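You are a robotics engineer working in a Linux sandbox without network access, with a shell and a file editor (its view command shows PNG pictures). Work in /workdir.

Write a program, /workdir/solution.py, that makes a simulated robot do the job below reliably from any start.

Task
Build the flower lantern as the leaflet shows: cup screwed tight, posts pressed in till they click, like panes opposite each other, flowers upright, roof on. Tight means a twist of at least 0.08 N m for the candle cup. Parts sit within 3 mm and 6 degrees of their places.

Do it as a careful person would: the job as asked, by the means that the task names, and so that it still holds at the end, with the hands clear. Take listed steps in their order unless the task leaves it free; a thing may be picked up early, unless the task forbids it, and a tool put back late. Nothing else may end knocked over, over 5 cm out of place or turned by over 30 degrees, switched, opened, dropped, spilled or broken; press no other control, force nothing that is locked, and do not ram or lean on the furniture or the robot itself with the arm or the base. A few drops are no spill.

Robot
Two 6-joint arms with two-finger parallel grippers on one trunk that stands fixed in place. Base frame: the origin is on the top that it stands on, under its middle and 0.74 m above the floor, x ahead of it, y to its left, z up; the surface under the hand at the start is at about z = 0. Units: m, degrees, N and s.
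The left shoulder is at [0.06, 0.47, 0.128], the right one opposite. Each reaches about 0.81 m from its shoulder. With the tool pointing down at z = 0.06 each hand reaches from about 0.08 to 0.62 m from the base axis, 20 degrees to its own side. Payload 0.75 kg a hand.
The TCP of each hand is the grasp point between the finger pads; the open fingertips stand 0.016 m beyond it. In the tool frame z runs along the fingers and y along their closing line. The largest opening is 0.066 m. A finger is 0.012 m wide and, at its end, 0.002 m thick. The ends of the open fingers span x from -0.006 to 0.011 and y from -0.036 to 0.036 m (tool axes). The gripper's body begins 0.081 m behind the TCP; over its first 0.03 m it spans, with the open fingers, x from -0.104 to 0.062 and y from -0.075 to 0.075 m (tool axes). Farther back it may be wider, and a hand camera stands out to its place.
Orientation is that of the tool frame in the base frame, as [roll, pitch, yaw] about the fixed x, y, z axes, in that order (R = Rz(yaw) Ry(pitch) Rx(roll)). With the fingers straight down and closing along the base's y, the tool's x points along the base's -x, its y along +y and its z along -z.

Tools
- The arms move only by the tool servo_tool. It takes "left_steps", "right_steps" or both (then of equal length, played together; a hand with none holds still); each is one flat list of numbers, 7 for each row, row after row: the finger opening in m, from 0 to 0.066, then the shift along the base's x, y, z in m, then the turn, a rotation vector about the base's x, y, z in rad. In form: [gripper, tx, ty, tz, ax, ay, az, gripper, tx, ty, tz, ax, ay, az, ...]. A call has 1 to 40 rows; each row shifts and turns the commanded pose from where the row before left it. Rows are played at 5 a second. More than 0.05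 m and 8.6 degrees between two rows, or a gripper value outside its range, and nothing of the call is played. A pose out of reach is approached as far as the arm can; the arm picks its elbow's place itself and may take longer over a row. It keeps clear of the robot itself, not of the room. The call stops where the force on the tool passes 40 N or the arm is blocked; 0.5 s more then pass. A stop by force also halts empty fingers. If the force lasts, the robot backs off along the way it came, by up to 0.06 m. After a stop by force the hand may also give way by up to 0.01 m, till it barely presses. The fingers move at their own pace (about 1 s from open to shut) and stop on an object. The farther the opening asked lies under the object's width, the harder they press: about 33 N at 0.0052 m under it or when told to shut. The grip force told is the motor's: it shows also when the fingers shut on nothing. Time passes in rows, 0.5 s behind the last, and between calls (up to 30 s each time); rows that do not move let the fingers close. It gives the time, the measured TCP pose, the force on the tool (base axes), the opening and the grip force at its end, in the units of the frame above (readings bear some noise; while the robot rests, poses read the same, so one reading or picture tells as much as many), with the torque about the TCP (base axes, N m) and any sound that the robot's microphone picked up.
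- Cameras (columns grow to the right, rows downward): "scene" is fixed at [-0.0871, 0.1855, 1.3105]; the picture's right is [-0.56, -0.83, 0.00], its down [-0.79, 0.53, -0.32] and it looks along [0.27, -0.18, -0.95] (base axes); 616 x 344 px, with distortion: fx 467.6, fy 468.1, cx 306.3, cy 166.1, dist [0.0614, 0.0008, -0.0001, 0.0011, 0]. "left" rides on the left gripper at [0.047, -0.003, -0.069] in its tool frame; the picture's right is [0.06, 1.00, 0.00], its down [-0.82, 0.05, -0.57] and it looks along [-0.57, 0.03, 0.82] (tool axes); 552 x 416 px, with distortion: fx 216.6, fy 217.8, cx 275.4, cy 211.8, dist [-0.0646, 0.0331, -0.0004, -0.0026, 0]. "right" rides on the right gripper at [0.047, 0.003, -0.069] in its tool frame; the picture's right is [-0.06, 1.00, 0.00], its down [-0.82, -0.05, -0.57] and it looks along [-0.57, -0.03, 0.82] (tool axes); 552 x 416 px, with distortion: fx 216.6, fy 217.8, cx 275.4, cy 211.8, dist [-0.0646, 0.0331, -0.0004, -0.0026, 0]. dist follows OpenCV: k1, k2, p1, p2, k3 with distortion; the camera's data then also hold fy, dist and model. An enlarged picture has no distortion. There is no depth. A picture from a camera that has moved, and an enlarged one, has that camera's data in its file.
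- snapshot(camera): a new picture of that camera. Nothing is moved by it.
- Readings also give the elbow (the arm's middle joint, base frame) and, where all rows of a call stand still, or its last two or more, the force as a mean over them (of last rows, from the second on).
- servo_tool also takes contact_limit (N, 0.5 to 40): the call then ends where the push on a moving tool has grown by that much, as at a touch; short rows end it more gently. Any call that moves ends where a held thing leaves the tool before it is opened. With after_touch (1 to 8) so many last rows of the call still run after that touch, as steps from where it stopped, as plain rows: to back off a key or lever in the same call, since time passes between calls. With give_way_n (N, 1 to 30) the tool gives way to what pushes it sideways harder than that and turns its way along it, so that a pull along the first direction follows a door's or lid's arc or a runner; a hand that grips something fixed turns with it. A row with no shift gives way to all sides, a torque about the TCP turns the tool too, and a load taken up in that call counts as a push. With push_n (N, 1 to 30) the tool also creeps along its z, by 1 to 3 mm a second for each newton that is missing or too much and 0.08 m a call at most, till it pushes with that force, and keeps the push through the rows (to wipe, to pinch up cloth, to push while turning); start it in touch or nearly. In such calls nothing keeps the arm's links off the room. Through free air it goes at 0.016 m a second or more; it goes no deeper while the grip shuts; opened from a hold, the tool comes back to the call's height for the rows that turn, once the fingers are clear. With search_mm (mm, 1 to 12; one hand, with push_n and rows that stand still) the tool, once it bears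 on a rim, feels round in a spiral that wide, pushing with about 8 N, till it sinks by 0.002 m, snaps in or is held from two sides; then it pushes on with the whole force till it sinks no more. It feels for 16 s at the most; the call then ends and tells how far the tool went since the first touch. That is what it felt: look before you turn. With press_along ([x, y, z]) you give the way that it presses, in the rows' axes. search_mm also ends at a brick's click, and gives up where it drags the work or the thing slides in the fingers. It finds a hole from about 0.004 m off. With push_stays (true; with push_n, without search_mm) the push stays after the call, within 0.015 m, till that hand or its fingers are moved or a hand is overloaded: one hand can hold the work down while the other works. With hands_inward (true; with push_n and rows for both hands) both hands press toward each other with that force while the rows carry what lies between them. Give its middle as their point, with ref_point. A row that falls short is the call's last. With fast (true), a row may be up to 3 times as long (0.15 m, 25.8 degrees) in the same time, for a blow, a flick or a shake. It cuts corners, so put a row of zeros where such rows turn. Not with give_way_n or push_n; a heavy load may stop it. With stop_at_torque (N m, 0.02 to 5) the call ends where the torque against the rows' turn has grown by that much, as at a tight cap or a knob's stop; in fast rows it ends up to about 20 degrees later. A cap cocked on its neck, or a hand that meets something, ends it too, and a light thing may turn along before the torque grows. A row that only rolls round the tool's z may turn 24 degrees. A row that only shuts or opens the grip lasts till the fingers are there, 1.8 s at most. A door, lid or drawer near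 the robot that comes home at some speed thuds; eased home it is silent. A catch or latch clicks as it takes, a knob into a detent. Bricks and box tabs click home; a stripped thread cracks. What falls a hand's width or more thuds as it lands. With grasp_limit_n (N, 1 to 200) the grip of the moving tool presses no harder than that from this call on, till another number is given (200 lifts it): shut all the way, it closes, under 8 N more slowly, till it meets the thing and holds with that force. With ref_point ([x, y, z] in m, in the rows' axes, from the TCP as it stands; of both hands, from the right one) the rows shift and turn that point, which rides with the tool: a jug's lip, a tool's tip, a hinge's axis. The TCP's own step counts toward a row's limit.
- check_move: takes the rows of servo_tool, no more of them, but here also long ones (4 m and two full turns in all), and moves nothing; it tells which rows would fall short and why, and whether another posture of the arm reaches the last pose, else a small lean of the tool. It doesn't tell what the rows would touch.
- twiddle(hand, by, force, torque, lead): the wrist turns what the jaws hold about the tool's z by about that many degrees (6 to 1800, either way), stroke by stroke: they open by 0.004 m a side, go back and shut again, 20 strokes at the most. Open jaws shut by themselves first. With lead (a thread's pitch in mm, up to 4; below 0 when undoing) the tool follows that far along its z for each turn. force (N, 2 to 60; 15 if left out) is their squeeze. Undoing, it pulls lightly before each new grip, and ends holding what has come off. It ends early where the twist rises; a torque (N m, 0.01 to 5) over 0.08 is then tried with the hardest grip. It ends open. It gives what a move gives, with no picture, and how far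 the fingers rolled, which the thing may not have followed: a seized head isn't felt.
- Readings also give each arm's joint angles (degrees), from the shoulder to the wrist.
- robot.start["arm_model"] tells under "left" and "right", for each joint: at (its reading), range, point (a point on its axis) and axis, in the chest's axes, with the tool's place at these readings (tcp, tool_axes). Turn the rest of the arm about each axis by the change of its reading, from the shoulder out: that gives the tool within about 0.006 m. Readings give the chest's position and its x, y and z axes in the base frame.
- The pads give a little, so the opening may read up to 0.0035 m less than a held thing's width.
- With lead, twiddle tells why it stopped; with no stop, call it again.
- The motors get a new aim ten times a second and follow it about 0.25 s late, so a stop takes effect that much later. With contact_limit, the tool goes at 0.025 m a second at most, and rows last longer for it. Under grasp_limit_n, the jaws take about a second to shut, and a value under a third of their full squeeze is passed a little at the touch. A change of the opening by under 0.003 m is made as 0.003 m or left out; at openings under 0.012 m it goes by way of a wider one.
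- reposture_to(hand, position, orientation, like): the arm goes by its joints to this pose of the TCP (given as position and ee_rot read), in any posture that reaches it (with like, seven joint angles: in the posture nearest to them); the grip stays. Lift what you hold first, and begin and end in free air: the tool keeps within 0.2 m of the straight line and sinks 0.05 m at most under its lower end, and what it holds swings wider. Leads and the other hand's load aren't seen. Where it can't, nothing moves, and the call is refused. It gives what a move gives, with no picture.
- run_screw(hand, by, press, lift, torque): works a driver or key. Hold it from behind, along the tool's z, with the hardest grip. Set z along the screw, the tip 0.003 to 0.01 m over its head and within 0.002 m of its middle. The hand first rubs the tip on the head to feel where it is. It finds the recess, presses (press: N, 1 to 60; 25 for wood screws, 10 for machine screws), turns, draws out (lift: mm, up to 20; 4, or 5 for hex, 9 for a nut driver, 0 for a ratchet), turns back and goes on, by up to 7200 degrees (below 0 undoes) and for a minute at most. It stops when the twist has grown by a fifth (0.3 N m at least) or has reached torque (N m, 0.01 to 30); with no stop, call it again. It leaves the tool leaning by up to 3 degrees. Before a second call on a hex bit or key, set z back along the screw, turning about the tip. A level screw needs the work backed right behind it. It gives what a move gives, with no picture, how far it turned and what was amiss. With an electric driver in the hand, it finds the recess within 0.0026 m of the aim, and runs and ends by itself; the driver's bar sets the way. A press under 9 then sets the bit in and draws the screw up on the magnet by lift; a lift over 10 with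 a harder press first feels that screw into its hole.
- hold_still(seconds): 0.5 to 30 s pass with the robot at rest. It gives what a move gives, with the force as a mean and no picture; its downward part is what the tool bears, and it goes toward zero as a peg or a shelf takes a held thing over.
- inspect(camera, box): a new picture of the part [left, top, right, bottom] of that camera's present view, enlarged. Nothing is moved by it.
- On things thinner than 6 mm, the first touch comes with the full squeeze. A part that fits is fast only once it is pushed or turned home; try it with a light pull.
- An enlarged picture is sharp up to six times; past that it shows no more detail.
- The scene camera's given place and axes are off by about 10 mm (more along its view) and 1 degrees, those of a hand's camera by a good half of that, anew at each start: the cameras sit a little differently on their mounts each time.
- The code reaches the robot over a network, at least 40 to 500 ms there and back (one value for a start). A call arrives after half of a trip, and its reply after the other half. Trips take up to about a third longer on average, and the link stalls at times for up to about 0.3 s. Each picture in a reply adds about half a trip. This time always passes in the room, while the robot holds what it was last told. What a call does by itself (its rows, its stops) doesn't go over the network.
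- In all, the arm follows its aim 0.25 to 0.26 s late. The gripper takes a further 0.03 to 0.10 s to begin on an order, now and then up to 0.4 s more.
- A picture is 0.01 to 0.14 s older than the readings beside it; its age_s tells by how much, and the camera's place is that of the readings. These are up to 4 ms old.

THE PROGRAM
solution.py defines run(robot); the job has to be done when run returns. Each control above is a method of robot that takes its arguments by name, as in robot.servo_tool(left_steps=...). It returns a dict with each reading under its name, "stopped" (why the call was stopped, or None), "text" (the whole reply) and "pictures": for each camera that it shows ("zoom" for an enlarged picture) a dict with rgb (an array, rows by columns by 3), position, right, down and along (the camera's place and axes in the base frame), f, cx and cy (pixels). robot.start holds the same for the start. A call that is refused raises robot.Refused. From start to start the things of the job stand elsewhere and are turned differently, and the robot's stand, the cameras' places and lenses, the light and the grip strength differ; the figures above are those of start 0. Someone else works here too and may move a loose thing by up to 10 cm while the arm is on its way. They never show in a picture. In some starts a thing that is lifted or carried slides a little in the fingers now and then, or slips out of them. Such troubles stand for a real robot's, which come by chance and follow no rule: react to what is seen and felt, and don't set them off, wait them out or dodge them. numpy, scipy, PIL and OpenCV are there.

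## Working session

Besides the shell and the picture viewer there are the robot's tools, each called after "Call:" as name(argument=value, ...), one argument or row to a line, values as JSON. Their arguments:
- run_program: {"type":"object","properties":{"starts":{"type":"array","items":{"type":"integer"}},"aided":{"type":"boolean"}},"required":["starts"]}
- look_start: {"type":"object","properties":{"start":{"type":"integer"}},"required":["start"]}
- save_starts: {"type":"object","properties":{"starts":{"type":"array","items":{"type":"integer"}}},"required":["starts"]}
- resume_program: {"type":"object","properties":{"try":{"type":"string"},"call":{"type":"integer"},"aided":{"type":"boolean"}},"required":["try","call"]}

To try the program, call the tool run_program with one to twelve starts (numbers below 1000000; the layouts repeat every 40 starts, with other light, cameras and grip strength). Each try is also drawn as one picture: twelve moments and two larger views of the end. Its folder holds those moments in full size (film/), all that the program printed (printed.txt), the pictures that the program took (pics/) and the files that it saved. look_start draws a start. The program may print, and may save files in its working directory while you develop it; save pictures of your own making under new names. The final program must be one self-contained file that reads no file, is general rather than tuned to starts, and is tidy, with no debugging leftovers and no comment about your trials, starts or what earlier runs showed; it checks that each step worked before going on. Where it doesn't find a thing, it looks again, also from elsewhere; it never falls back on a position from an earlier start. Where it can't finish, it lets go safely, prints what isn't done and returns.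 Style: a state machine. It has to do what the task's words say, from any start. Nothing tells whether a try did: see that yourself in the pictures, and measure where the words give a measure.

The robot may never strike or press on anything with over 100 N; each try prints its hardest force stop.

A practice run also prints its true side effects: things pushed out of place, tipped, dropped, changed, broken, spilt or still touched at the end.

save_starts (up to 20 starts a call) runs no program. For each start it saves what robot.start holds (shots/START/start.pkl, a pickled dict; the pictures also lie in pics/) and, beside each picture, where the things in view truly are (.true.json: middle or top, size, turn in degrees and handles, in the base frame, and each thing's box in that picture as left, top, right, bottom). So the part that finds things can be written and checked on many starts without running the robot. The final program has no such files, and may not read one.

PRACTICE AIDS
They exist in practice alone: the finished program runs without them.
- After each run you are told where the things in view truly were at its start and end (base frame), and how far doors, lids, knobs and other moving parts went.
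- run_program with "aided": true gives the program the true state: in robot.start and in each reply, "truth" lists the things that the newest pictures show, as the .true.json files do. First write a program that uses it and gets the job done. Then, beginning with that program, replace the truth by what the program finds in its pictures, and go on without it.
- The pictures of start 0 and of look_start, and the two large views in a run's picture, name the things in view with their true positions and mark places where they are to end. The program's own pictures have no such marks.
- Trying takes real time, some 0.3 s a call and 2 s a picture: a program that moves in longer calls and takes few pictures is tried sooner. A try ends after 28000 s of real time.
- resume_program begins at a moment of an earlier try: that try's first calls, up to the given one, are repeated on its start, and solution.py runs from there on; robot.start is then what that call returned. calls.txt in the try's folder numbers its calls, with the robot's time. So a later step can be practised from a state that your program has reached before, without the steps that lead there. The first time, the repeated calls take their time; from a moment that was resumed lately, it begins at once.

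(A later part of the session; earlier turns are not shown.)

```bash
cd /workdir && cat src/f_arm.py src/g_scene.py
```

```text
# ---------------------------------------------------------------- arms

OPEN = 66 * MM


class Trouble(Exception):
    """A step did not work out."""


def camera_pose(picture):
    u, _, v = np.linalg.svd(np.column_stack([picture['right'], picture['down'], picture['along']]))
    return pose(u @ v, picture['position'])


class Arm:
    """An arm with its camera.  Poses given to it are true ones: it learns how far its readings are off.

    The errors are those of the shoulder's pose, of the six joints' zeros and of the camera's mount.
    """

    PRIOR = np.r_[mm(12, 12, 6), np.array([0.4, 0.4, 3, 1, 0.7, 0.5, 3, 1.5, 3]) * DEG,
                  mm(0.5, 0.5, 0.5), np.ones(3) * 0.15 * DEG]
    JITTER = spread(0.25 * MM, 0.05)
    LEVERS = np.array([0.55, 0.55, 0.45, 0.2, 0.25, 0.15])

    def __init__(self, robot, hand):
        self.robot, self.hand = robot, hand
        self.kin = Kinematics(robot.start, hand)
        self.forget()
        self.opening = OPEN
        self.held = self.grip = self.aim = None
        self.sag, self.heard = np.zeros(6), ''
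        self.note(robot.start)
        self.told_mount = inv(self.read) @ camera_pose(robot.start['pictures'][hand])
        self.seen_mount = self.told_mount
        self.take_command()

    def forget(self):
        self.errors, self.cov, self.base = np.zeros(18), np.diag(self.PRIOR ** 2), np.eye(4)
        self.sightings = []

    def note(self, reply):
        turned = Rotation.from_euler('xyz', reply[self.hand + '_ee_rot'], degrees=True)
        self.q = np.radians(reply[self.hand + '_joint angles'])[Kinematics.JOINTS]
        self.gap, self.push = reply[self.hand + '_finger_gap'], reply[self.hand + '_ft_force'][2]
        self.twist = reply[self.hand + '_torque'][2]
        self.heard += str(reply.get('heard', ''))
        self.note_pose(pose(turned.as_matrix(), reply[self.hand + '_position']))

    def note_pose(self, read):
        finer = self.kin.inverse(read)
        self.read = read
        if finer is not None and np.abs(finer - self.q).max() < 3 * DEG:
            self.q = finer

    def call(self, control, **arguments):
        reply = getattr(self.robot, control)(**arguments)
        self.note(reply)
        return reply

    # -- where the arm truly is

    @property
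    def mount(self):
        return self.seen_mount @ nudge(self.errors[12:])

    @property
    def tool(self):
        return self.tool_at(self.q)

    def tool_at(self, q):
        return self.base @ self.kin.forward(q + self.errors[6:12])

    def joints(self, T):
        """The readings at which the tool truly has this pose, or None."""
        q = self.kin.inverse(inv(self.base) @ T)
        return None if q is None else q - self.errors[6:12]

    def eye_at(self, q):
        """The camera's pose, and how it changes (in its own axes) with each of the errors."""
        T, points, axes = self.kin.chain(q + self.errors[6:12])
        eye = self.base @ T @ self.mount
        points = np.vstack([[self.kin.shoulder] * 3, points])
        axes = np.vstack([np.eye(3), axes]) @ self.base[:3, :3].T
        slopes = np.zeros((6, 18))
        slopes[:3, :3] = eye[:3, :3].T
        slopes[:3, 3:12] = (np.cross(axes, eye[:3, 3] - apply(self.base, points)) @ eye[:3, :3]).T
        slopes[3:, 3:12] = (axes @ eye[:3, :3]).T
        slopes[:, 12:] = np.eye(6)
        return eye, slopes

    def eye(self, q):
        T, slopes = self.eye_at(q)
        eye = Body(None, T, slopes @ self.cov @ slopes.T + self.JITTER)
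        eye.arm, eye.q = self, q
        return eye

    def learn(self):
        """Fits the errors to the sightings: joint readings, the camera's pose as seen, and its covariance."""
        for _ in range(3):
            stiffness = np.diag(self.PRIOR ** -2)
            pull = -stiffness @ self.errors
            for q, seen, cov in self.sightings:
                eye, slopes = self.eye_at(q)
                miss = as_six(inv(eye) @ seen)
                weight = np.linalg.inv(cov + self.JITTER + 0.1 * slopes @ self.cov @ slopes.T)
                trust = 1 / (1 + miss @ weight @ miss / 20)
                weight = np.linalg.inv(cov + self.JITTER) * trust
                stiffness += slopes.T @ weight @ slopes
                pull += slopes.T @ weight @ miss
            self.cov = np.linalg.inv(stiffness)
            self.errors = self.errors + self.cov @ pull
            self.base = shift(*self.kin.shoulder) @ nudge(self.errors[:6]) @ shift(*-self.kin.shoulder)

    def balls(self, q, gap):
        """The gripper, the forearm and the upper half of the upper arm as balls."""
        T, points, _ = self.kin.chain(q + self.errors[6:12])
        links = np.vstack([np.linspace(points[3], points[2], 7)[1:], np.linspace(points[2], points[1], 7)[1:4]])
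        return carry(self.base, np.vstack([carry(T, hand_balls(round(gap / MM))),
                                           np.column_stack([links, np.full(len(links), 42 * MM)])]))

    def body(self, postures=None):
        """The arm as an obstacle, as it stands or in the given postures."""
        shape = Shape()
        shape.balls = np.vstack([self.balls(q, self.gap) for q in postures or [self.q]])
        return Body(shape, np.eye(4))

    # -- pictures

    def picture(self, box=None):
        if box is None:
            reply = self.robot.snapshot(camera=self.hand)
        else:
            reply = self.robot.inspect(camera=self.hand, box=[int(round(side)) for side in box])
        picture = next(iter(reply['pictures'].values()))
        self.note_pose(camera_pose(picture) @ inv(self.told_mount))
        return picture

    def view(self, picture, eye, gap):
        view = View(picture, eye)
        for side in (-1, 1):
            for points in finger_points(side, gap):
                view.block(apply(inv(self.mount), points), 3 * view.focal[0] / 216)
        return view

    # -- moves

    def take_command(self):
        """Commands the pose that the arm has, so that the commanded pose is known from here on."""
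        start = self.robot.start
        self.aim = self.read
        try:
            self.call('reposture_to', hand=self.hand, position=start[self.hand + '_position'],
                      orientation=start[self.hand + '_ee_rot'], like=start[self.hand + '_joint angles'])
        except self.robot.Refused:
            pass

    @property
    def lag(self):
        """How far each joint's command is ahead of its reading."""
        aimed = self.kin.inverse(self.aim)
        return self.sag if aimed is None else (aimed - self.q + np.pi) % (2 * np.pi) - np.pi

    def play(self, aims, still=0, **options):
        """Leads the commanded pose through the given poses."""
        aims = [*aims] + [[self.aim, *aims][-1]] * still
        for first in range(0, len(aims), 40):
            chunk = aims[first:first + 40]
            steps = [float(value) for A, B in zip([self.aim, *chunk], chunk)
                     for value in (self.opening, *(B[:3, 3] - A[:3, 3]), *rotvec(B @ inv(A)))]
            reply = self.call('servo_tool', **{self.hand + '_steps': steps}, **options)
            self.aim = self.read if reply['stopped'] else chunk[-1]
            if reply['stopped']:
                break
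        return reply

    def move(self, aims, still=0):
        stopped = self.play(aims, still)['stopped']
        if stopped:
            raise Trouble(stopped)

    def step(self, change, pace=12 * MM, still=0):
        """Changes the joints' commands; the commanded pose goes straight, by about pace in each row."""
        goal = self.kin.forward(self.q + self.lag + change)
        distance, turned = apart(self.aim, goal)
        n = int(max(distance / pace, turned / 5)) + 1
        self.move([blend(self.aim, goal, k / n) for k in range(1, n + 1)], still)

    def line(self, T, pace=12 * MM, still=0):
        """Moves the tool straight to a pose."""
        q = self.joints(T)
        if q is None:
            raise Trouble('a pose is out of reach')
        self.step(q - self.q, pace, still)

    def roll(self, degrees, pace, **options):
        """Turns the tool about its own z, by about pace degrees in each row."""
        n = int(abs(degrees) / pace) + 1
        return self.play([self.aim @ turn(EZ, degrees * k / n) for k in range(1, n + 1)], **options)

    def follow(self, postures):
        """Moves the joints through the given postures."""
        aims, postures = [], [self.q + self.lag] + [q + self.sag for q in postures]
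        for a, b in zip(postures, postures[1:]):
            n = int(max(np.abs(b - a) @ self.LEVERS / (40 * MM), np.abs(b - a).sum() / (8 * DEG))) + 1
            aims += [self.kin.forward(a + (b - a) * k / n) for k in range(1, n + 1)]
        self.move(aims, still=1)
        self.sag += 0.3 * (np.clip(self.lag, -2 * DEG, 2 * DEG) - self.sag)

    def miss(self, T, points):
        """How far the worst of some points (in the tool's frame) is off sideways, and their mean height error."""
        off = apply(self.tool, points) - apply(T, points)
        return np.linalg.norm(off[:, :2], axis=1).max(), off[:, 2].mean()

    def settle(self, T, points=((0, 0, 0),), sideways=1 * MM, upright=2 * MM, tries=12):
        """Repeats the move to a pose till the soft joints have come near enough."""
        for _ in range(tries):
            across, height = self.miss(T, points)
            if across < sideways and abs(height) < upright:
                return True
            self.line(raised(T, height) if abs(height) < upright else T)
        return False

    def relax(self):
        """Takes back the part of the command that only strains against something."""
        self.step(self.sag - self.lag)

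    def set_fingers(self, opening):
        self.opening = opening
        self.play([], still=2)


# ---------------------------------------------------------------- the scene

class Colour:
    """A material's look: its redness and yellowness, how widely they vary, and its range of lightness."""

    def __init__(self, hue, width, lightness=(15, 256)):
        self.hue, self.width, self.lightness = np.array(hue), np.array(width), lightness

    def likeness(self, colours):
        lit = (colours[:, 0] > self.lightness[0]) & (colours[:, 0] < self.lightness[1])
        return lit * np.exp(-0.5 * (((colours[:, 1:] - self.hue) / self.width) ** 2).sum(1))


GREY = Colour((0.03, 0.02), (0.08, 0.06), (40, 160))
GREEN = Colour((0.0, 0.14), (0.05, 0.08))
BROWN = Colour((0.53, 0.39), (0.14, 0.11), (15, 125))
GOLD = Colour((0.46, 0.72), (0.2, 0.13))
YELLOW = Colour((0.16, 0.56), (0.17, 0.14), (100, 256))
WHITE = Colour((0.04, 0.04), (0.08, 0.06), (100, 256))
PALE = Colour((0.12, 0.01), (0.15, 0.07), (150, 256))


class Kind:
    """What the parts of one kind have in common.

    width is their size between the fingers and opening that of the fingers round them.  At the height entry
    over its seat a part can first touch the lantern, and below the height guided it is surely on its way in.
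    It looks the same when turned about its z by the angle symmetry.
    """

    def __init__(self, shape, colour, symmetry, height, width, opening, entry, guided):
        self.shape, self.colour, self.symmetry = shape, colour, symmetry
        self.height, self.width, self.opening, self.entry, self.guided = mm(height, width, opening, entry, guided)
        self.balls = np.column_stack([shape.table[::11, :3], np.zeros(len(shape.table[::11]))])

    def fits(self, gap):
        """Whether fingers that have shut to this gap hold such a part."""
        return max(self.width - 5 * MM, 1 * MM) < gap < self.width + 2.5 * MM

    def is_started(self, T, goal):
        """Whether a part at pose T is in its seat, though maybe not home."""
        x, y, z = apply(inv(goal), T[:3, 3])
        return np.hypot(x, y) < 4 * MM and z < self.guided and T[2, 2] > 0.99

    def outline(self, T):
        return apply(T, self.balls[::3, :3])

    def copies(self, T):
        return [T @ turn(EZ, about) for about in range(0, 360, self.symmetry)]


CUP = Kind(cup_shape(), GOLD, 15, height=26, width=45.5, opening=66, entry=8.2, guided=5.5)
CANDLE = Kind(candle_shape(), YELLOW, 15, height=56, width=38, opening=62, entry=13.5, guided=8)
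POST = Kind(post_shape(), BROWN, 90, height=139, width=16, opening=38, entry=11.5, guided=8)
PANE = Kind(pane_shape(), PALE, 180, height=112, width=3, opening=22, entry=128, guided=108)
ROOF = Kind(roof_shape(), BROWN, 180, height=58, width=16, opening=42, entry=12.2, guided=7)


class Part(Body):
    """A part of the lantern: lost, stored in the rack or a stand, loose, or fitted at its seat."""

    def __init__(self, kind, name, T=None):
        super().__init__(kind.shape, T, spread(mm(1, 1, 0.3), np.array([1, 1, 1.5])))
        self.kind, self.name, self.seat, self.store = kind, name, None, T
        self.stored = self.examined = T is not None


class Scene:
    """All that is known of the things on the table, kept up to date from the hand cameras.

    The body lantern is the plinth with all that has been fitted to it.
    """

    CREEP = spread(mm(0.2, 0.2, 0.02), np.array([0.01, 0.01, 0.15]))

    def __init__(self, robot):
        self.arms = [Arm(robot, 'left'), Arm(robot, 'right')]
        self.board = self.lantern = None
        self.parts, self.leaflets = [], []

    def jolt(self):
        """Notes that the lantern, which stands loose, may have been pushed."""
        self.lantern.cov = spread(mm(2, 2, 0.02), np.array([0.01, 0.01, 2.5]))

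    def other(self, arm):
        return self.arms[arm is self.arms[0]]

    def set_seat(self, part, seat):
        """Makes a part one with the lantern, or takes it out again if seat is None."""
        if seat is None:
            part.T = self.lantern.T @ part.seat
        part.seat, self.lantern.shape = seat, plinth_shape()
        for fitted in self.parts:
            if fitted.seat is not None:
                self.lantern.shape.attach(fitted.shape, fitted.seat, edges=fitted.kind is POST)

    def bodies(self):
        for arm in self.arms:
            if arm.held:
                arm.held.T = arm.tool @ arm.grip
        return [body for body in (self.board, self.lantern, *(part for part in self.parts if part.seat is None))
                if body and not body.lost]

    def surroundings(self, near=()):
        """The table, the robot's own feet, the leaflets, and the zone of the neighbouring work to the left.

        That zone draws back from the points in near, where the job's own things lie.
        """
        fixed = Shape()
        fixed.box((0, 0, -0.5), (4, 4, 1), edges=False)
        fixed.rod((-0.01, 0, 0), (-0.03, 0, 1), 50 * MM)
        for arm in self.arms:
            foot = arm.kin.shoulder * (1, 1, 0)
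            fixed.rod(foot, arm.kin.shoulder + mm(0, 0, 30), 75 * MM)
            fixed.rod(foot, foot + mm(0, 0, 12), 105 * MM)
        corners = apply(self.board.T, [(x * BOARD_HALF[0], BOARD_HALF[1], 0) for x in (-1, 1)])
        border = max([corners[:, 1].max() + 45 * MM, *(point[1] + 62 * MM for point in near)])
        fixed.box((0.35, border + 0.2, 0), (0.3, 0.4, 0.096), edges=False)
        fixed.box((0.35, border + 0.18, 0), (0.3, 0.4, 2 * BOARD_TOP), edges=False)
        return [Body(fixed, np.eye(4)), *self.leaflets]

    def obstacles(self, without=(), extra=(), near=()):
        return Obstacles([body for body in self.bodies() if body not in without] + self.surroundings(near) + [*extra])

    def zoom_box(self, view, points):
        """A box of the picture's own proportions round some points, or None if enlarging it is no use."""
        pixels = view.project(points)
        pixels = pixels[view.clear(pixels)]
        if len(pixels) < 3:
            return None
        size = np.array([view.width, view.height])
        share = max(((np.ptp(pixels, axis=0) + 24) / size).max(), 1 / 5)
        corner = np.clip((pixels.min(0) + pixels.max(0) - size * share) / 2, 0, size * (1 - share))
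        return np.r_[corner, corner + size * share] if share < 0.75 else None

    def shoot(self, arms, focus=None):
        """New pictures from these arms, with enlarged ones of the points in focus."""
        views = []
        for arm in arms:
            picture = arm.picture()
            eye = arm.eye(arm.q)
            own = [arm.view(picture, eye, arm.gap)]
            box = None if focus is None else self.zoom_box(own[0], focus)
            if box is not None:
                own.append(arm.view(arm.picture(box), eye, arm.gap))
            for view in own:
                view.hiders = [self.other(arm).body()]
            views += own
        return views

    def marks(self):
        stored = [part for part in self.parts if part.stored]
        return [body for body in (self.board, self.lantern, *stored) if not body.lost]

    def try_calibration(self, view):
        """Fits a view's camera alone, and tells how much of the board it then finds."""
        fit = Fit([(view, mark) for mark in self.marks()], [view.eye], self.bodies(), tries=8000)
        found, count = fit.seen_by(view.eye)
        return found / (count + 40)

    def calibrate(self, views, tries=1500):
        """Finds the cameras' poses from the board and the lantern, and lets the arms learn from them."""
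        eyes, before = list(dict.fromkeys(view.eye for view in views)), self.lantern.T
        fit = Fit(list(itertools.product(views, self.marks())), [*eyes, self.lantern], self.bodies(), tries=tries)
        if fit.support.get(self.lantern, 0) > 0.5 and fit.count[self.lantern] > 30:
            self.lantern.cov = fit.covariance(self.lantern) + self.CREEP
        else:
            self.lantern.T = before
        for eye, prior in zip(eyes, fit.prior):
            found, count = fit.seen_by(eye)
            if count > 60 and found > 0.55 * count:
                eye.arm.sightings.append((eye.q, *fit.evidence(eye)))
                eye.arm.learn()
                eye.cov = fit.covariance(eye)
            else:
                eye.T = prior
        return fit

    def look(self, arms, focus=None, doubted=None):
        """New calibrated views.  What they should show plainly but do not is marked as lost."""
        views = self.shoot(arms, focus)
        self.calibrate(views)
        exempt = [self.board, doubted, *(arm.held for arm in self.arms)]
        for body in self.bodies():
            if body not in exempt and self.is_missing(body, views):
                body.lost = True
        return views

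    def missing(self):
        return [body for body in (self.lantern, *self.parts) if body.lost]

    def insist(self):
        """Nothing goes on while something may be anywhere."""
        for body in self.missing():
            raise Trouble(f"the {'plinth' if body is self.lantern else body.name} is not to be seen")

    def is_missing(self, body, views):
        wide = list({view.eye: view for view in reversed(views)}.values())
        if sum(len(Match(view, body, self.bodies()).at) for view in wide) < 60:
            return False
        return self.measure(body, wide, body.cov + spread(1 * MM, 1), tries=400).support < 0.35

    def measure(self, part, views, cov, T=None, tries=1500):
        """Fits a part to calibrated views, from where it is thought to be.  Gives the fitted body."""
        hiders = [body for body in self.bodies() if body is not part]
        body = Body(part.shape, part.T if T is None else T, cov)
        fit = Fit([(view, body) for view in views], [body], hiders, tries=tries)
        body.cov = fit.covariance(body)
        body.support, body.count = fit.support[body], fit.count[body]
        return body
```

```bash
cd /workdir && echo ======25; awk '/== fetch.*pane/{p=1} p' runs/018_start25/log.txt | cut -c1-520 | head -50; echo ======10;  awk '/== fetch.*pane/{p=1} p' runs/018_start10/log.txt | grep -v calib| cut -c1-520 | head -90
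```

```text
======25
== fetch #477 lavender pane right direct cost 0.1 tilt 10 short 0
   calib #481 r 1.0/0.2 661/725 pl 0.96 [2.6, 5.0, -0.5]
   measure lavender pane #481 [-0.3, -0.1, -0.0, -0.1, 0.2, -0.0] sup 0.91 n 208
   picked #486 gap 2.2 grip 32.8
> carry #487 t 928.1
   hover #492 True -0.5,-2.8,129.7|6 0.2,-0.2,139.9|4 (2)
   calib #496 r 0.3/0.1 498/638 l 0.3/0.1 436/516 pl 0.78 [2.4, 5.3, -0.4]
   measure lavender pane #496 [0.0, -1.5, -0.2, 0.1, 0.4, -0.3] sup 0.65 n 479
   measure lavender pane #496 [0.0, -1.5, -0.2, 0.1, 0.4, -0.3] sup 0.64 n 478
   measure lavender pane #496 [0.0, -1.5, -0.2, 0.1, 0.4, -0.3] sup 0.65 n 480
> insert #496 t 948.4
   hover #504 True -0.6,-0.5,130.8|-6 0.2,-0.5,130.8|2 (8)
   sink #510 False 1.7,-0.2,126.3|10 2.0,-1.4,123.5|4 0.7,-1.3,116.0|5 0.6,-1.1,115.1|8 0.6,-1.2,114.9|10 1.3,-1.0,114.8|10 (6)
   rub #517 False 1.7,-0.8,114.8|8 1.0,-0.6,114.5|11 2.1,-0.3,114.7|-0 -1.2,-0.9,114.3|10 2.5,1.7,115.3|1 -1.6,-2.0,113.7|10 -0.8,-1.8,113.9|-2 (7)
   calib #523 r 0.6/0.1 507/596 l 0.2/0.1 452/525 pl 0.84 [2.6, 6.0, -0.2]
   measure lavender pane #523 [0.2, 1.6, 0.3, 0.7, -0.2, -0.0] sup 0.68 n 484
   measure lavender pane #523 [0.2, 1.6, 0.3, 0.7, -0.2, -0.0] sup 0.68 n 484
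   measure lavender pane #523 [0.2, 1.6, 0.3, 0.7, -0.2, -0.0] sup 0.67 n 482
   hover #527 True -1.1,1.2,131.3|4 -0.0,0.3,131.0|4 (4)
   sink #536 False 1.7,-1.2,123.6|4 0.4,-1.4,117.1|5 0.8,-0.8,115.4|6 0.4,-1.1,115.4|-3 -1.0,-1.0,115.2|-2 -1.0,-0.8,115.1|-5 0.0,-0.6,115.1|-1 0.5,-0.3,115.1|5 1.8,-0.4,115.2|10 (9)
   rub #543 False 2.8,-0.0,115.4|7 2.8,0.0,115.1|15 4.6,3.4,115.6|7 1.4,-0.1,114.7|15 4.5,6.3,115.9|7 0.9,-0.8,114.4|14 2.1,-0.4,114.7|4 (7)
   calib #549 r 0.3/0.1 500/613 l 0.3/0.1 456/530 pl 0.83 [3.2, 6.6, 0.1]
   measure lavender pane #549 [-0.4, 0.9, 0.2, 0.6, 0.3, 0.0] sup 0.70 n 473
   measure lavender pane #549 [-0.4, 0.9, 0.2, 0.6, 0.3, 0.0] sup 0.70 n 473
   measure lavender pane #549 [-0.4, 0.9, 0.2, 0.6, 0.3, 0.0] sup 0.70 n 475
   hover #561 False 0.6,-1.1,131.0|3 0.7,0.4,130.6|5 (12)
   sink #566 False -0.4,-0.4,127.6|6 -0.0,-0.5,127.4|4 -0.2,-0.4,126.1|8 -0.1,-0.5,125.9|4 0.3,-0.5,126.0|8 (5)
   rub #568 True 1.1,-0.3,125.7|5 0.2,-1.8,119.4|4 (2)
   sink #572 False 0.5,-1.3,118.0|4 -0.7,-0.8,115.4|9 0.3,-0.4,115.2|12 0.7,-0.5,115.1|12 (4)
   rub #578 True 1.5,-0.3,115.1|7 0.8,-0.7,114.9|11 2.8,-0.2,115.3|1 -0.6,-0.9,114.6|12 3.5,0.0,115.2|1 -0.7,-3.3,113.3|12 (6)
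   sink #581 False -0.3,-3.2,113.7|2 1.0,-2.9,113.8|5 2.0,-2.7,113.7|17 (3)
   rub #587 True 3.5,-2.2,114.1|10 2.8,-2.6,113.5|17 4.6,1.2,114.1|9 2.0,-2.6,113.0|17 4.9,3.8,113.9|8 1.8,-5.8,111.4|16 (6)
   calib #593 r 0.3/0.0 501/594 l 0.3/0.1 451/533 pl 0.83 [4.1, 8.0, 0.7]
   measure lavender pane #593 [0.2, 7.4, 0.4, 4.6, -0.2, 0.0] sup 0.65 n 468
   measure lavender pane #593 [0.0, 7.6, -1.1, 4.7, -0.0, -0.0] sup 0.68 n 473
   measure lavender pane #593 [0.0, 7.6, -1.1, 4.7, -0.0, 0.0] sup 0.68 n 472
!! Setback in "insert": the lavender pane does not go into its place #593
> recover #593 t 1053.8
> carry #596 t 1058.8
   hover #599 True  (0)
   calib #603 r 0.2/0.0 511/581 l 0.3/0.1 806/947 pl 0.86 [4.3, 7.8, 0.6]
   measure lavender pane #603 [0.1, -0.2, -0.1, -0.1, -0.1, -0.1] sup 0.91 n 490
> insert #603 t 1072.8
   hover #608 True 1.2,1.6,132.9|2 -0.5,-0.2,131.2|-0 (5)
   sink #612 False -1.4,-1.3,120.6|5 -0.9,-1.4,115.1|7 -0.2,-1.2,115.0|9 1.1,-0.9,114.9|10 (4)
   rub #619 False 1.0,-0.7,114.9|2 0.0,-0.9,114.4|10 1.6,-0.4,115.0|-4 -0.6,-1.2,114.1|10 2.7,0.5,115.2|-4 -1.1,-2.2,113.5|9 0.4,-2.8,113.2|-6 (7)
   calib #625 r 0.4/0.1 543/632 l 0.2/0.1 784/924 pl 0.88 [4.4, 8.0, 0.7]
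   measure lavender pane #625 [-0.0, 1.5, 0.4, 1.0, 0.1, 0.1] sup 0.89 n 498
   hover #632 True 0.3,0.4,136.6|4 -0.4,-0.2,132.7|4 (7)
   sink #642 False 0.7,-2.4,128.1|5 1.9,-1.0,116.8|6 1.1,-1.0,115.2|7 1.0,-1.0,114.9|9 0.5,-1.4,115.1|-3 -0.4,-1.2,115.0|-5 0.0,-1.0,115.0|-0 0.6,-0.5,115.0|2 1.2,-0.6,115.1|6 1.2,-0.5,115.0|10 (10)
======10
== fetch #538 lavender pane right direct cost 0.2 tilt 10 short 0
   measure lavender pane #543 [0.3, -0.0, -0.1, -0.0, -0.2, 0.0] sup 0.93 n 212
   picked #547 gap 2.0 grip 28.1
> carry #548 t 1004.7
   hover #553 True -0.9,-1.7,128.5|6 -1.1,-1.0,137.6|-1 (2)
   measure lavender pane #557 [0.8, -0.9, -0.8, 0.1, -0.1, 0.4] sup 0.86 n 453
> insert #557 t 1025.3
   hover #561 True -0.6,-0.3,140.8|4 -0.5,-0.4,132.4|2 (4)
   sink #566 False -0.4,0.1,127.5|4 0.1,-0.6,119.5|4 0.2,-0.8,114.5|8 0.4,-0.7,114.3|10 1.0,-0.7,114.3|8 (5)
   rub #572 True 1.0,-0.7,114.4|4 0.1,-0.9,114.0|11 2.8,0.4,114.8|-0 -0.1,-2.4,113.2|10 3.4,1.1,114.8|-2 -0.4,-4.9,111.8|9 (6)
   sink #575 False 0.7,-5.3,112.0|-2 2.9,-3.7,112.4|2 3.0,-3.3,112.4|8 (3)
   rub #582 False 4.5,0.7,112.8|7 2.8,-2.2,112.4|15 4.3,4.8,112.9|7 2.2,-2.2,112.2|15 4.2,8.0,113.1|8 0.8,-1.9,111.8|15 3.0,-1.0,112.0|8 (7)
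   measure lavender pane #588 [-0.2, 3.4, 0.5, 2.0, 0.1, 0.1] sup 0.83 n 449
   hover #594 True -0.3,-0.1,129.4|-2 -0.4,-0.2,133.8|-5 (6)
   sink #603 False -0.2,0.2,133.5|7 -0.5,-0.2,130.4|6 -0.3,0.1,129.5|1 -0.4,0.2,125.8|5 -0.5,-1.5,120.7|6 0.1,-0.7,118.1|7 0.2,-0.5,115.2|6 0.2,-0.5,115.4|2 0.8,-0.3,114.4|8 (9)
   rub #609 True 1.1,-0.4,114.5|1 0.0,-0.7,114.3|8 2.3,0.9,117.6|-6 -0.5,-1.7,113.7|8 3.1,2.2,118.2|-5 -2.7,-2.3,111.1|6 (6)
   sink #612 True -2.0,-3.0,115.1|-8 1.8,-2.0,112.4|-6 1.9,-1.8,105.6|4 (3)
> lower #612 t 1084.4
   sink #629 False 1.3,-1.4,90.9|4 0.6,-1.5,82.9|4 0.6,-1.5,74.1|3 0.4,-1.2,66.3|4 0.4,-0.8,59.0|4 0.7,-0.2,51.1|2 0.0,-0.3,44.1|-1 0.4,-0.5,40.7|4 0.2,-0.4,33.1|4 0.3,-0.1,27.7|1 0.6,0.1,21.7|4 0.4,-0.1,17.3|4 0.4,0.1,9.6|3 0.1,-0.7,2.2|3 1.0,-0.8,-0.2|13 1.3,-0.6,-0.4|14 1.7,-0.3,-0.5|17 (17)
> check #629 t 1098.4
   measure lavender pane #636 [0.2, -0.0, -0.0, 0.2, -0.4, -0.0] sup 0.97 n 293
   measure lavender pane #636 [0.2, -0.0, 0.6, 0.2, -0.4, -0.0] sup 0.97 n 293
   measure lavender pane #636 [-0.0, -0.0, -0.0, 0.0, 0.0, 0.0] sup 0.97 n 293
RESULT lavender pane #636 [-0.1, -1.7, 0.6, -0.1, -0.2, 0.2]
!! The lavender pane is in place. #636
== fetch #636 lavender pane right direct cost 0.2 tilt 10 short 0
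   measure lavender pane #642 [-0.1, 0.1, 0.1, 0.3, 0.1, 0.1] sup 0.94 n 194
   picked #646 gap 2.0 grip 27.7
> carry #647 t 1133.6
   hover #652 True 2.0,-0.9,138.7|-4 0.0,-0.4,138.5|-1 (2)
   measure lavender pane #656 [-1.4, -0.3, -0.1, -0.3, 0.3, 0.3] sup 0.91 n 484
> insert #656 t 1154.0
   hover #660 True -1.3,0.2,133.4|-3 0.1,-0.7,133.9|-2 (4)
   sink #673 False 0.4,-0.4,135.7|-5 0.5,-0.4,135.7|-7 -0.3,0.0,133.2|-7 1.5,-0.0,133.2|3 0.3,0.1,128.5|2 -0.4,-0.3,124.3|3 -0.2,-0.1,116.6|4 0.5,-0.0,115.4|7 0.5,-0.0,115.4|7 0.1,-0.1,115.4|6 0.0,-0.1,115.4|4 0.2,-0.0,115.5|5 0.5,0.1,115.6|11 (13)
   rub #680 False 2.3,0.8,115.7|11 0.9,1.5,115.6|19 2.6,2.6,115.9|11 -1.1,1.7,115.2|17 3.3,4.8,116.1|11 -3.4,2.0,114.3|17 -3.5,6.2,110.9|6 (7)
   measure lavender pane #686 [-0.3, -6.7, 2.4, -3.9, 0.2, 0.1] sup 0.91 n 484
   hover #688 True 0.4,0.3,125.2|3 0.3,-0.4,131.4|1 (2)
   sink #699 False -0.4,-1.6,129.0|3 0.1,0.8,126.5|4 -0.1,0.6,126.1|2 -0.4,0.1,125.9|-2 0.4,-1.4,125.0|1 -0.1,-0.4,124.1|-1 -1.2,-0.2,122.7|1 0.2,0.0,120.9|2 0.1,0.1,116.3|3 0.9,0.4,115.7|12 0.6,1.2,115.5|14 (11)
   rub #705 True 0.8,1.4,115.5|9 -0.5,1.8,115.4|15 2.2,3.1,115.9|7 -1.9,1.7,115.3|14 1.8,4.2,115.9|7 -1.3,-4.7,113.3|12 (6)
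   sink #707 False 0.0,-4.4,113.7|9 2.2,-2.3,113.9|10 (2)
   rub #714 False 3.5,0.3,114.7|13 1.5,0.5,114.4|17 3.5,3.7,114.9|12 -0.8,2.8,114.0|19 3.4,5.8,115.0|12 -2.8,2.8,113.2|17 -3.1,7.0,109.7|7 (7)
   measure lavender pane #720 [0.6, -7.5, 3.6, -4.5, -0.4, -0.0] sup 0.91 n 472
   hover #722 True 1.1,-1.6,126.2|3 -0.3,-0.2,132.3|3 (2)
   sink #734 False 0.3,0.6,131.1|4 -0.2,0.2,126.6|3 -0.1,-1.0,123.8|3 0.3,-0.2,122.8|4 0.1,-0.1,118.2|4 -0.5,-0.3,115.9|4 0.1,0.1,115.6|5 0.5,0.1,115.4|7 -0.0,0.2,115.2|2 -0.6,-0.2,115.3|-1 0.0,0.1,115.4|3 0.5,0.2,115.6|7 (12)
   rub #740 True 2.1,1.0,115.7|9 0.7,0.5,115.4|14 3.0,2.4,115.9|10 0.1,-1.8,114.7|13 3.4,4.9,115.6|9 -0.3,-4.6,113.2|14 (6)
   sink #742 False -0.1,-4.6,113.0|9 2.2,-2.2,113.4|11 (2)
   rub #749 False 3.2,-0.0,113.4|14 2.0,0.4,113.4|19 4.1,4.8,114.1|13 -0.1,3.7,113.7|18 3.9,6.9,114.2|14 -1.4,3.8,113.1|19 0.7,4.1,113.3|13 (7)
   measure lavender pane #755 [-0.6, -3.2, 2.9, -1.7, 0.4, 0.0] sup 0.92 n 456
!! Setback in "insert": the lavender pane does not go into its place #755
> recover #755 t 1254.7
> carry #758 t 1258.6
   hover #762 True -1.2,-1.1,136.2|-3 (1)
   measure lavender pane #766 [0.4, -0.3, -0.0, 0.0, -0.2, -0.0] sup 0.88 n 449
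> insert #766 t 1275.5
   hover #768 True -3.0,-0.1,137.7|3 -0.5,0.2,135.1|4 (2)
   sink #781 False 0.6,0.0,133.5|2 0.0,-0.7,129.8|2 0.3,0.1,129.4|2 0.3,-0.0,128.9|2 0.7,-1.3,126.4|3 -2.0,-0.2,125.3|2 -0.2,-0.0,123.0|2 1.0,-0.1,118.7|1 0.3,-0.4,117.2|3 0.9,0.5,115.8|12 1.1,1.0,115.8|13 0.3,0.2,115.5|6 0.1,0.4,115.6|9 (13)
   rub #787 True 1.1,0.9,115.6|12 -0.3,-0.4,115.2|16 2.4,2.0,115.8|11 -0.5,-2.8,114.1|15 2.8,3.6,115.5|12 -3.8,-3.4,108.2|3 (6)
   sink #788 True -3.0,-4.5,99.5|-3 (1)
> lower #788 t 1299.7
   sink #803 False -0.1,-3.2,90.5|3 0.9,-1.1,81.5|6 0.3,-0.5,71.7|5 -0.2,0.3,64.3|4 -0.2,0.5,57.3|2 -0.1,0.5,50.4|3 -0.4,-0.0,44.8|2 -0.3,0.0,37.2|2 -1.1,0.5,28.2|2 -0.6,0.3,21.2|4 -0.4,-0.5,13.7|2 -0.5,0.5,5.1|4 -1.0,-0.0,-0.1|12 -0.6,0.7,-0.4|15 -0.4,1.1,-0.4|17 (15)
> check #803 t 1312.0
   measure lavender pane #810 [0.6, -0.0, 1.0, -0.9, 0.2, -0.3] sup 0.92 n 234
   measure lavender pane #810 [0.6, -0.0, 0.4, -0.9, 0.2, -0.3] sup 0.92 n 235
   measure lavender pane #810 [0.0, -0.0, 0.0, -0.0, -0.0, 0.0] sup 0.93 n 235
RESULT lavender pane #810 [0.0, 0.5, 0.4, -0.1, 0.2, -0.0]
!! The lavender pane is in place. #810
== fetch #810 heather pane right direct cost 1.0 tilt 20 short 0
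   measure heather pane #815 [-0.1, 0.2, -0.1, 0.0, 0.0, -0.0] sup 0.95 n 210
   picked #822 gap 2.0 grip 28.0
> carry #823 t 1340.9
   hover #826 True  (0)
   measure heather pane #830 [-2.2, 1.3, -0.1, -0.0, 0.5, -0.3] sup 0.92 n 452
> insert #830 t 1356.6
   hover #834 True 0.7,1.3,135.2|-7 0.1,-0.1,133.7|-4 (4)
   sink #843 False -0.2,0.2,129.5|4 0.2,1.3,116.0|6 -0.6,0.5,115.5|6 -0.3,0.2,115.3|6 -0.1,0.5,114.9|0 -0.9,0.7,115.1|-6 -0.2,-0.1,115.3|-3 1.2,-0.0,115.2|1 1.4,0.2,114.8|14 (9)
   rub #848 True 0.4,0.9,114.0|15 2.5,0.9,114.2|3 0.2,2.0,113.5|15 3.0,2.2,114.0|4 -0.7,3.8,112.8|14 (5)
   sink #850 False 0.3,5.3,112.6|12 2.2,5.9,112.4|8 (2)
   rub #855 True 2.3,5.9,112.4|18 5.1,5.9,112.4|10 2.0,6.5,111.8|18 6.2,6.6,111.5|11 1.9,9.4,110.0|16 (5)
   sink #855 False  (0)
   rub #856 True 1.8,13.6,107.5|17 (1)
   measure heather pane #862 [-0.5, -15.4, 1.1, -9.1, 0.3, 0.1] sup 0.92 n 466
   hover #862 exc  (0)
!! Setback in "insert": a pose is out of reach #862
> recover #862 t 1391.2
!! Setback in "recover": a pose is out of reach #864
> recover #864 t 1394.0
    #865 servo_tool  [('right hand out of reach, approached as far as the arm can', 'row 1 (row 1: the arm is stretched; short by 0.006 m and 1.0 degrees)')]
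!! Setback in "recover": a pose is out of reach #866
> recover #866 t 1395.9
!! Setback in "recover": a pose is out of reach #868
```

```bash
cd /workdir && cat src/d_things.py src/h_plan.py
```

```text
# ---------------------------------------------------------------- the things of the job
# The board's frame lies on the table under the plinth's middle: x away from the robot, y to its left.
# A part's frame lies in the middle of its foot, with z up.

BOARD_TOP = 10.8 * MM
BOARD_HALF = np.array([140, 340]) * MM
PLINTH_TOP = 30.4 * MM
STUD_TOP = 38.6 * MM
PITCH = 48 * MM            # from the lantern's middle to a post, along x and along y
CORNERS = [(1, -1), (-1, -1), (1, 1), (-1, 1)]
RACK_PLACES = [np.array([x, 305]) * MM for x in (-85, -25, 35, 95)]
STAND_PLACES = [np.array(p) * MM for p in ((60, -155), (-60, -155), (60, -280), (-60, -280))]


def mm(*values):
    return np.array(values, float) * MM


def board_shape():
    """The felt's rim, with the rack and the stands that are fixed to it."""
    shape = Shape()
    for out, reach, half in ((EX, 140.4, 340), (-EX, 140.4, 340), (EY, 340.3, 140), (-EY, 340.3, 140)):
        middle, along = (out * reach + EZ * 9.9) * MM, np.cross(EZ, out) * half * MM
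        shape.edge(middle - along, middle + along, EZ, -out, FELT, crease=-0.4)
    shape.box(mm(0, 0, 0), mm(280, 680, 2 * 10.8 - 1), edges=False)
    shape.box(mm(5, 305, 16), mm(215, 35, 10.4), BEECH, crease=0.3)
    for x, y in STAND_PLACES:
        shape.box((x, y, 18.3 * MM), mm(23.7, 69.6, 15), BEECH, crease=0.3)
    return shape


def plinth_shape():
    shape = Shape()
    shape.box(mm(0, 0, 20.5), mm(130, 130, 19.5), SLATE)
    for x, y in CORNERS:
        shape.square_hole(np.array([x * PITCH, y * PITCH, PLINTH_TOP]), 10.2 * MM, crease=-1.5)
    shape.rod(EZ * PLINTH_TOP, mm(0, 0, 37.7), 3.05 * MM, BRASS, ends=(False, True))
    return shape


def cup_shape():
    shape = Shape()
    shape.rod(mm(0, 0, 9), mm(0, 0, 25.7), 22.75 * MM, BRASS)
    shape.rod(mm(0, 0, 0), mm(0, 0, 9), 14.1 * MM, BRASS, ends=(True, False))
    shape.ring(mm(0, 0, 25.7), EZ, 20.5 * MM, ANY, crease=-1.0, hole=True)
    return shape


def candle_shape():
    shape = Shape()
    shape.rod(mm(0, 0, 0), mm(0, 0, 52.2), 18.9 * MM, BRASS)
    shape.ring(mm(0, 0, 54.8), EZ, 17 * MM, BRASS)
    return shape


def post_shape():
    shape = Shape()
    shape.box(mm(0, 0, 69.4), mm(16, 16, 114.8), WALNUT, skip=[(2, -1), (2, 1)])
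    for out, side in itertools.product((EX, EY, -EX, -EY), (-1, 1)):
        across = np.cross(EZ, out) * side
        lip, top = (out * 8 + across * 1.7) * MM, (out * 8 + EZ * 126.8) * MM
        shape.edge(lip + mm(0, 0, 20), lip + mm(0, 0, 118), out, -across, DARK, crease=-0.7)
        shape.edge(top + across * 4.2 * MM, top + across * 7.9 * MM, EZ, out, WALNUT)
    shape.rod(mm(0, 0, 126.8), mm(0, 0, 137), 3.5 * MM, BRASS, ends=(False, True))
    shape.ring(mm(0, 0, 139), EZ, 1.75 * MM, BRASS)
    return shape


def pane_shape():
    shape = Shape()
    shape.box(mm(0, 0, 56), mm(3.05, 87.1, 112), PAPER, crease=0.1)
    return shape


def roof_shape():
    shape = Shape()
    shape.box(mm(0, 0, 4.7), mm(129.9, 129.9, 9.4), WALNUT)
    shape.square_hole(mm(0, 0, 9.4), 54 * MM, ANY)
    for x, y in CORNERS:
        shape.ring(np.array([x * PITCH, y * PITCH, 9.4 * MM]), EZ, 3.65 * MM, DARK, crease=-1.0, hole=True)
    shape.rod(mm(0, -22.1, 49.9), mm(0, 22.1, 49.9), 7.85 * MM)
    for side in (-1, 1):
        shape.rod(mm(0, side * 40.1, 9.4), mm(0, side * 40.1, 40), 2.15 * MM, BRASS, ends=(False, False))
    return shape


def leaflet_body(foot, right, left):
    """The room that a leaflet takes, from where its foot is.  It leans back."""
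    shape = Shape()
    shape.box((0.1, 0, 0.15), (0.2, left - right, 0.3), edges=False)
    return Body(shape, shift(foot, (left + right) / 2) @ turn(EY, 27))


def finger_points(side, gap):
    """Corners of a finger in the tool's frame: those of its blade and those of its root."""
    blade = mm((8.8, 0, 14.7), (-1.1, 0, 14.7), (8.8, 1.4, 14.7), (-1.1, 1.4, 14.7), (17, 4, -27), (17, 20, -27),
               (-30, 8, -66), (-30, 36, -66), (5, 8, -66), (5, 36, -66))
    arc = np.radians([-30, 0, 30, 60, 90, 130, 180])
    root = mm(*[(14 + 17 * np.sin(a), y, -46 + 17 * np.cos(a)) for a in arc for y in (3, 42)])
    return [(points + (0, gap / 2, 0)) * (1, side, 1) for points in (blade, root)]


def finger_shape(gap):
    """The straight parts of the fingers' outline, as the hand's own camera sees them."""
    shape = Shape()
    for side in (-1, 1):
        near, far, outer = finger_points(side, gap)[0][:3]
        for a, b, inward in ((outer, outer + mm(6.26, side * 14.33, -32), (-1, -side * 0.3, -0.6)),
                             (near, far, (0, side, -0.3)),
                             (far, far + mm(-19.82, side * 5.48, -55), (0.3, side, 0))):
            shape.edge(a, b, (0.57, 0, -0.82), unit(inward), DARK, crease=-1.0)
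    return shape



@functools.lru_cache(maxsize=None)
def hand_balls(gap):
    """The gripper as balls in the tool's frame, for an opening in whole millimetres."""
    balls = [(50, 0, -80, 15), (30, 0, -85, 9), (-10, 0, -115, 36), (-60, 0, -125, 22), (-85, 6, -120, 26),
             (-85, -6, -120, 26), (-100, 6, -115, 23), (-100, -6, -115, 23), (0, 0, -160, 38), (0, 0, -200, 44)]
    balls += [(0, y, -85, 20) for y in np.linspace(-59, 59, 7)]
    for side in (-1, 1):
        balls += [(x, side * (gap / 2 + 16), -62, 13) for x in (-7, 7)]
        for back in (1.2, 6, 12, 20, 29, 39, 50, 61):
            inner, outer = 0.1 * back, min(1.4 + 0.45 * back, 27)
            radius = (outer - inner) / 2
            balls += [(x, side * (gap / 2 + inner + radius), 14.7 - back, radius)
                      for x in np.linspace(-1.1 - 0.36 * back + radius, 8.8 + 0.33 * back - radius, 4)]
    return mm(*balls)


# ---------------------------------------------------------------- planning

DOWN = pose(np.diag([-1.0, 1.0, -1.0]))
APPROACH = 45 * MM         # the straight way along the fingers to a grasp, and back from it
HOVER = 12 * MM            # height of a carried part over its first touch
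LIFT = 30 * MM
PAD = mm(2.5, 0, 7)        # where the fingers bear, in the tool's frame


def grasps(kind):
    """Poses of the tool in a part's frame, each with its tilt from the part's axis and a cost for being off the best point."""
    round_turns, square_turns, flat_turns = range(0, 360, 15), range(0, 360, 90), (90, 270)
    points, turns, tilts, rolls, pad = {
        CUP: ([(0, 0, 16), (0, 0, 21.5)], round_turns, range(-45, 46, 15), [0], PAD * EZ),
        CANDLE: ([(0, 0, 35)], round_turns, range(-90, 91, 15), [0], PAD),
        POST: ([(0, 0, 110)], square_turns, range(-80, 81, 10), [0], PAD),
        PANE: ([(0, y, 101) for y in (-18, 0, 18)], flat_turns, range(-70, 71, 10), [0], PAD),
        ROOF: ([(0, 0, 49.9)], flat_turns, range(-70, 71, 10), (-30, -15, 0, 15, 30), PAD)}[kind]
    for point, about, tilt, roll in itertools.product(points, turns, tilts, rolls):
        G = shift(*mm(*point)) @ turn(EZ, about) @ turn(EX, roll) @ turn(EY, tilt) @ DOWN @ shift(*-pad)
        yield G, np.hypot(tilt, 1.5 * roll), 0.0 if point == points[0] or kind is PANE else 1.0


class Transfer:
    """One arm's way to bring a part to a pose.  It lets go short above the goal, where the part slides the rest."""

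    def __init__(self, cost, arm, part, grasp, goal, entry, short):
        self.cost, self.arm, self.part, self.grasp, self.goal = cost, arm, part, grasp, goal
        self.entry, self.short, self.seat = entry, short, None

    def postures(self):
        T = self.goal @ self.grasp
        poses = [raised(T, h) for h in np.linspace(self.short, self.entry + HOVER + LIFT, 4)]
        poses.append(backed(poses[0], APPROACH))
        return [q for q in map(self.arm.joints, poses) if q is not None]


class Planner:
    """Chooses hands, grasps, places to look from and ways between them."""

    LEAST_SLACK = 8
    LEAST_ROOM = 2.5 * MM

    def __init__(self, scene):
        self.scene = scene

    def home(self, arm):
        side = np.sign(arm.kin.shoulder[1])
        return arm.joints(shift(0.24, side * 0.37, 0.31) @ turn(EZ, -side * 45) @ DOWN)

    def strain(self, arm, poses, gap, obstacles):
        """A cost for tool poses that grows near the joints' ends and near obstacles; infinite if one is barred."""
        postures = [arm.joints(T) for T in poses]
        slack = min(arm.kin.slack(q) for q in postures)
        if slack < self.LEAST_SLACK or np.abs(np.diff(postures, axis=0)).max(initial=0) > 45 * DEG:
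            return np.inf
        room = min(obstacles.clearance(arm.balls(q, gap)) for q in postures)
        if room < self.LEAST_ROOM:
            return np.inf
        return (max(0, 26 - slack) / 12) ** 2 + (max(0, 14 * MM - room) / (8 * MM)) ** 2

    def fits_round(self, kind, G):
        return Obstacles([Body(kind.shape, inv(G))]).clearance(hand_balls(round(kind.opening / MM))) > self.LEAST_ROOM

    def pick_cost(self, arm, kind, T, obstacles):
        if T[2, 2] > 0.2:
            return np.inf
        poses = [backed(T, APPROACH), backed(T, APPROACH / 2), T, raised(T, LIFT)]
        return self.strain(arm, poses, kind.opening, obstacles) + (angle(T[:3, 2], -EZ) / 70) ** 2

    def place_cost(self, arm, kind, T, entry, obstacles):
        """The cost of setting a part down, and how far above its goal the fingers have to let go."""
        if T[2, 2] > 0.2 or arm.kin.slack(arm.joints(raised(T, entry + HOVER))) < self.LEAST_SLACK:
            return np.inf, 0
        options = []
        for short in mm(0, 8, 16, 24, 32, 40, 48) if kind is PANE and entry > LIFT else [0]:
            end = raised(T, short)
            cost = self.strain(arm, [raised(T, h) for h in np.linspace(entry + HOVER, short, 4)], kind.width, obstacles)
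            if cost < np.inf:
                cost += self.strain(arm, [end, backed(end, APPROACH / 2), backed(end, APPROACH)], kind.opening, obstacles)
            options.append((cost / 2 + (short / (25 * MM)) ** 2, short))
        return min(options)

    def transfer(self, part, start, goal, entry, most_tilt=90):
        """The best way to bring a part from one pose to another, or None."""
        kind, best = part.kind, None
        near = [start[:3, 3]]
        obstacles = self.scene.obstacles([part], near=near), self.scene.obstacles([part])
        goals, known = kind.copies(goal), {}
        if kind.is_started(start, goal):
            goals = [nearest(goals, start)]
        for (G, tilt, cost), arm in itertools.product(sorted(grasps(kind), key=lambda g: g[1]), self.scene.arms):
            if tilt > most_tilt or best and (tilt / 35) ** 2 >= best.cost:
                break
            cost += (tilt / 35) ** 2
            if kind is not ROOF and abs((start @ G)[2, 1]) > 0.3:
                continue
            cost += self.pick_cost(arm, kind, start @ G, obstacles[0])
            if cost >= (best.cost if best else np.inf) or not self.fits_round(kind, G):
                continue
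            for E in goals:
                key = arm.hand, (np.round(E @ G, 4) + 0.0).tobytes()
                if key not in known:
                    known[key] = self.place_cost(arm, kind, E @ G, entry, obstacles[1])
                total, short = known[key]
                if total < np.inf:
                    total += cost + 0.08 * np.abs(arm.joints(E @ G) - arm.joints(start @ G))[5]
                    if not best or total < best.cost:
                        best = Transfer(total, arm, part, G, E, entry, short)
        return best

    def rests(self, part):
        """Free places on the board where a part can be put down on its way."""
        kind, board = part.kind, self.scene.board.T
        others = Obstacles([body for body in self.scene.bodies() if body is not part])
        radius = np.linalg.norm(kind.balls[:, :2], axis=1).max()
        poses = [turn(EZ, about) for about in (range(0, 180, 30) if kind is ROOF else [0])]
        if kind is CANDLE and part.T[2, 2] < 0.5:
            poses += [turn(EZ, about) @ shift(-27 * MM, 0, 19 * MM) @ turn(EY, 90) for about in range(0, 360, 90)]
        for x, y in itertools.product(mm(-105, -70, 0, 70, 105), mm(-90, -45, 0, 55, 105, 150, 200)):
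            probe = carry(board, np.array([[x, y, BOARD_TOP + h, 0] for h in mm(4, 15, 40, 70)]))
            ring = [moved(np.eye(4), (radius + 10 * MM) * turn(EZ, a)[:3, 0]) for a in range(0, 360, 20)]
            inside = abs(x) + radius * (0.72 if kind is ROOF else 1) < BOARD_HALF[0] - 5 * MM
            if inside and others.clearance(np.vstack([probe] + [carry(T, probe) for T in ring])) > 3 * MM:
                yield from (board @ shift(x, y, BOARD_TOP) @ T for T in poses)

    def plan(self, parts, goal):
        """The next transfer toward a goal for the handiest of some like parts: straight there, or to a rest."""
        kind = parts[0].kind
        most_tilt = 0 if kind is CUP else 90
        direct = [self.transfer(part, part.T, goal, kind.entry, most_tilt) for part in parts]
        best = min(filter(None, direct), key=lambda way: way.cost, default=None)
        if kind in (POST, PANE) or best and (best.cost < 5 or kind.is_started(best.part.T, goal)):
            return best, True
        part, onward = parts[0], []
        for rest in self.rests(part):
            way = self.transfer(part, rest, goal, kind.entry, most_tilt)
            if way:
                onward.append((way.cost + 2.5, rest))
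        least, is_direct = best.cost if best else np.inf, True
        for cost, rest in sorted(onward, key=lambda option: option[0]):
            way = cost < least and self.transfer(part, part.T, rest, 0)
            if way and 0.5 * way.cost + cost < least:
                best, least, is_direct = way, 0.5 * way.cost + cost, False
        return best, is_direct

    def way_back(self, way):
        """The transfer that puts a held part down again: into its store, or at a free place."""
        arm, part = way.arm, way.part
        grasp, obstacles = inv(arm.grip), self.scene.obstacles([part])
        entry, places = (0, self.rests(part)) if part.store is None else (16 * MM, [part.store])
        options = [(self.place_cost(arm, part.kind, T @ grasp, entry, obstacles)[0], T)
                   for place in places for T in part.kind.copies(place)]
        cost, goal = min(options, key=lambda option: option[0], default=(np.inf, None))
        return way if cost == np.inf else Transfer(cost, arm, part, grasp, goal, entry, 0)

    def route(self, arm, goal, near=()):
        """Postures that lead the arm, with what it holds, clear of everything to a goal posture."""
        obstacles = self.scene.obstacles([arm.held], [self.scene.other(arm).body()], near)
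        gap = arm.gap if arm.held else max(arm.gap, arm.opening)

        def room(q):
            if arm.kin.slack(q) < 2:
                return -1.0
            balls = arm.balls(q, gap)
            if arm.held:
                balls = np.vstack([balls, carry(arm.tool_at(q) @ arm.grip, arm.held.kind.balls)])
            return obstacles.clearance(balls)

        def length(a, b):
            return norm((b - a) * arm.LEVERS)

        def free(a, b):
            shares = np.linspace(0, 1, int(length(a, b) / (9 * MM)) + 2)
            for share in np.random.default_rng(0).permutation(shares):
                q = a + (b - a) * share
                if room(q) < min(30 * MM, *(least - 1 * MM + 0.2 * length(q, end) for end, least in ends)):
                    return False
            return True

        ends = [(q, room(q)) for q in (arm.q, goal)]
        if free(arm.q, goal):
            return [goal]
        random = np.random.default_rng(1)
        exits = []
        for end in (arm.q, goal):
            tries = [end + random.normal((0, -0.5, 0.2, 0, 0.1, 0), (0.35, 0.4, 0.6, 0.3, 0.6, 0.3)) * size
                     for size in np.geomspace(0.12, 1.2, 90)]
            exits.append([end] + [q for q in tries if free(end, q)][:30])
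        for a, b in sorted(itertools.product(*exits), key=lambda ab: length(arm.q, ab[0]) + length(*ab) + length(ab[1], goal)):
            if free(a, b):
                return [a, b, goal]
        return None

    def aim_camera(self, arm, target, direction, distance, roll=0):
        """The tool's pose that has a point in the clear half of its camera's picture, seen along a direction."""
        sight = turn(EZ, heading(direction)) @ turn(EY, 90 - angle(direction, -EZ))
        camera = sight @ turn(EX, roll) @ pose(np.column_stack([EY, EZ, EX])) @ turn(EX, -17)
        return pose(camera[:3, :3], target - unit(direction) * distance) @ inv(arm.mount)

    def lookout(self, arm, points, busy=None, across=None, distances=(0.2, 0.27, 0.34)):
        """A posture from which an arm's camera sees some points well, clear of the other arm's postures busy.

        Sight lines across the horizontal direction given are preferred.
        """
        other = self.scene.other(arm).body(busy)
        hiders, obstacles = self.scene.bodies() + [other], self.scene.obstacles(extra=[other])
        options = []
        for about, dip, distance, roll in itertools.product(range(0, 360, 20), (22, 35, 50, 65), distances, (-35, 0, 35)):
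            direction = (turn(EZ, about) @ turn(EY, dip))[:3, 0]
            T = self.aim_camera(arm, points.mean(0), direction, distance, roll)
            q = arm.joints(T)
            if arm.kin.slack(q) > 12:
                cost = distance * 6 + abs(roll) / 100 + abs(dip - 35) / 40 + norm((q - arm.q) * arm.LEVERS)
                options.append((cost + (0 if across is None else 4 * (direction @ across) ** 2), q, T @ arm.mount))
        best, least = None, np.inf
        for cost, q, eye in sorted(options, key=lambda option: option[0]):
            if cost < least and obstacles.clearance(arm.balls(q, OPEN)) > 35 * MM:
                hidden = [h.shape.hides(apply(inv(h.T), eye[:3, 3]), apply(inv(h.T), points), -2 * MM) for h in hiders]
                cost += 5 * np.any(hidden, axis=0).mean()
                if cost < least:
                    best, least = q, cost
        return best
```

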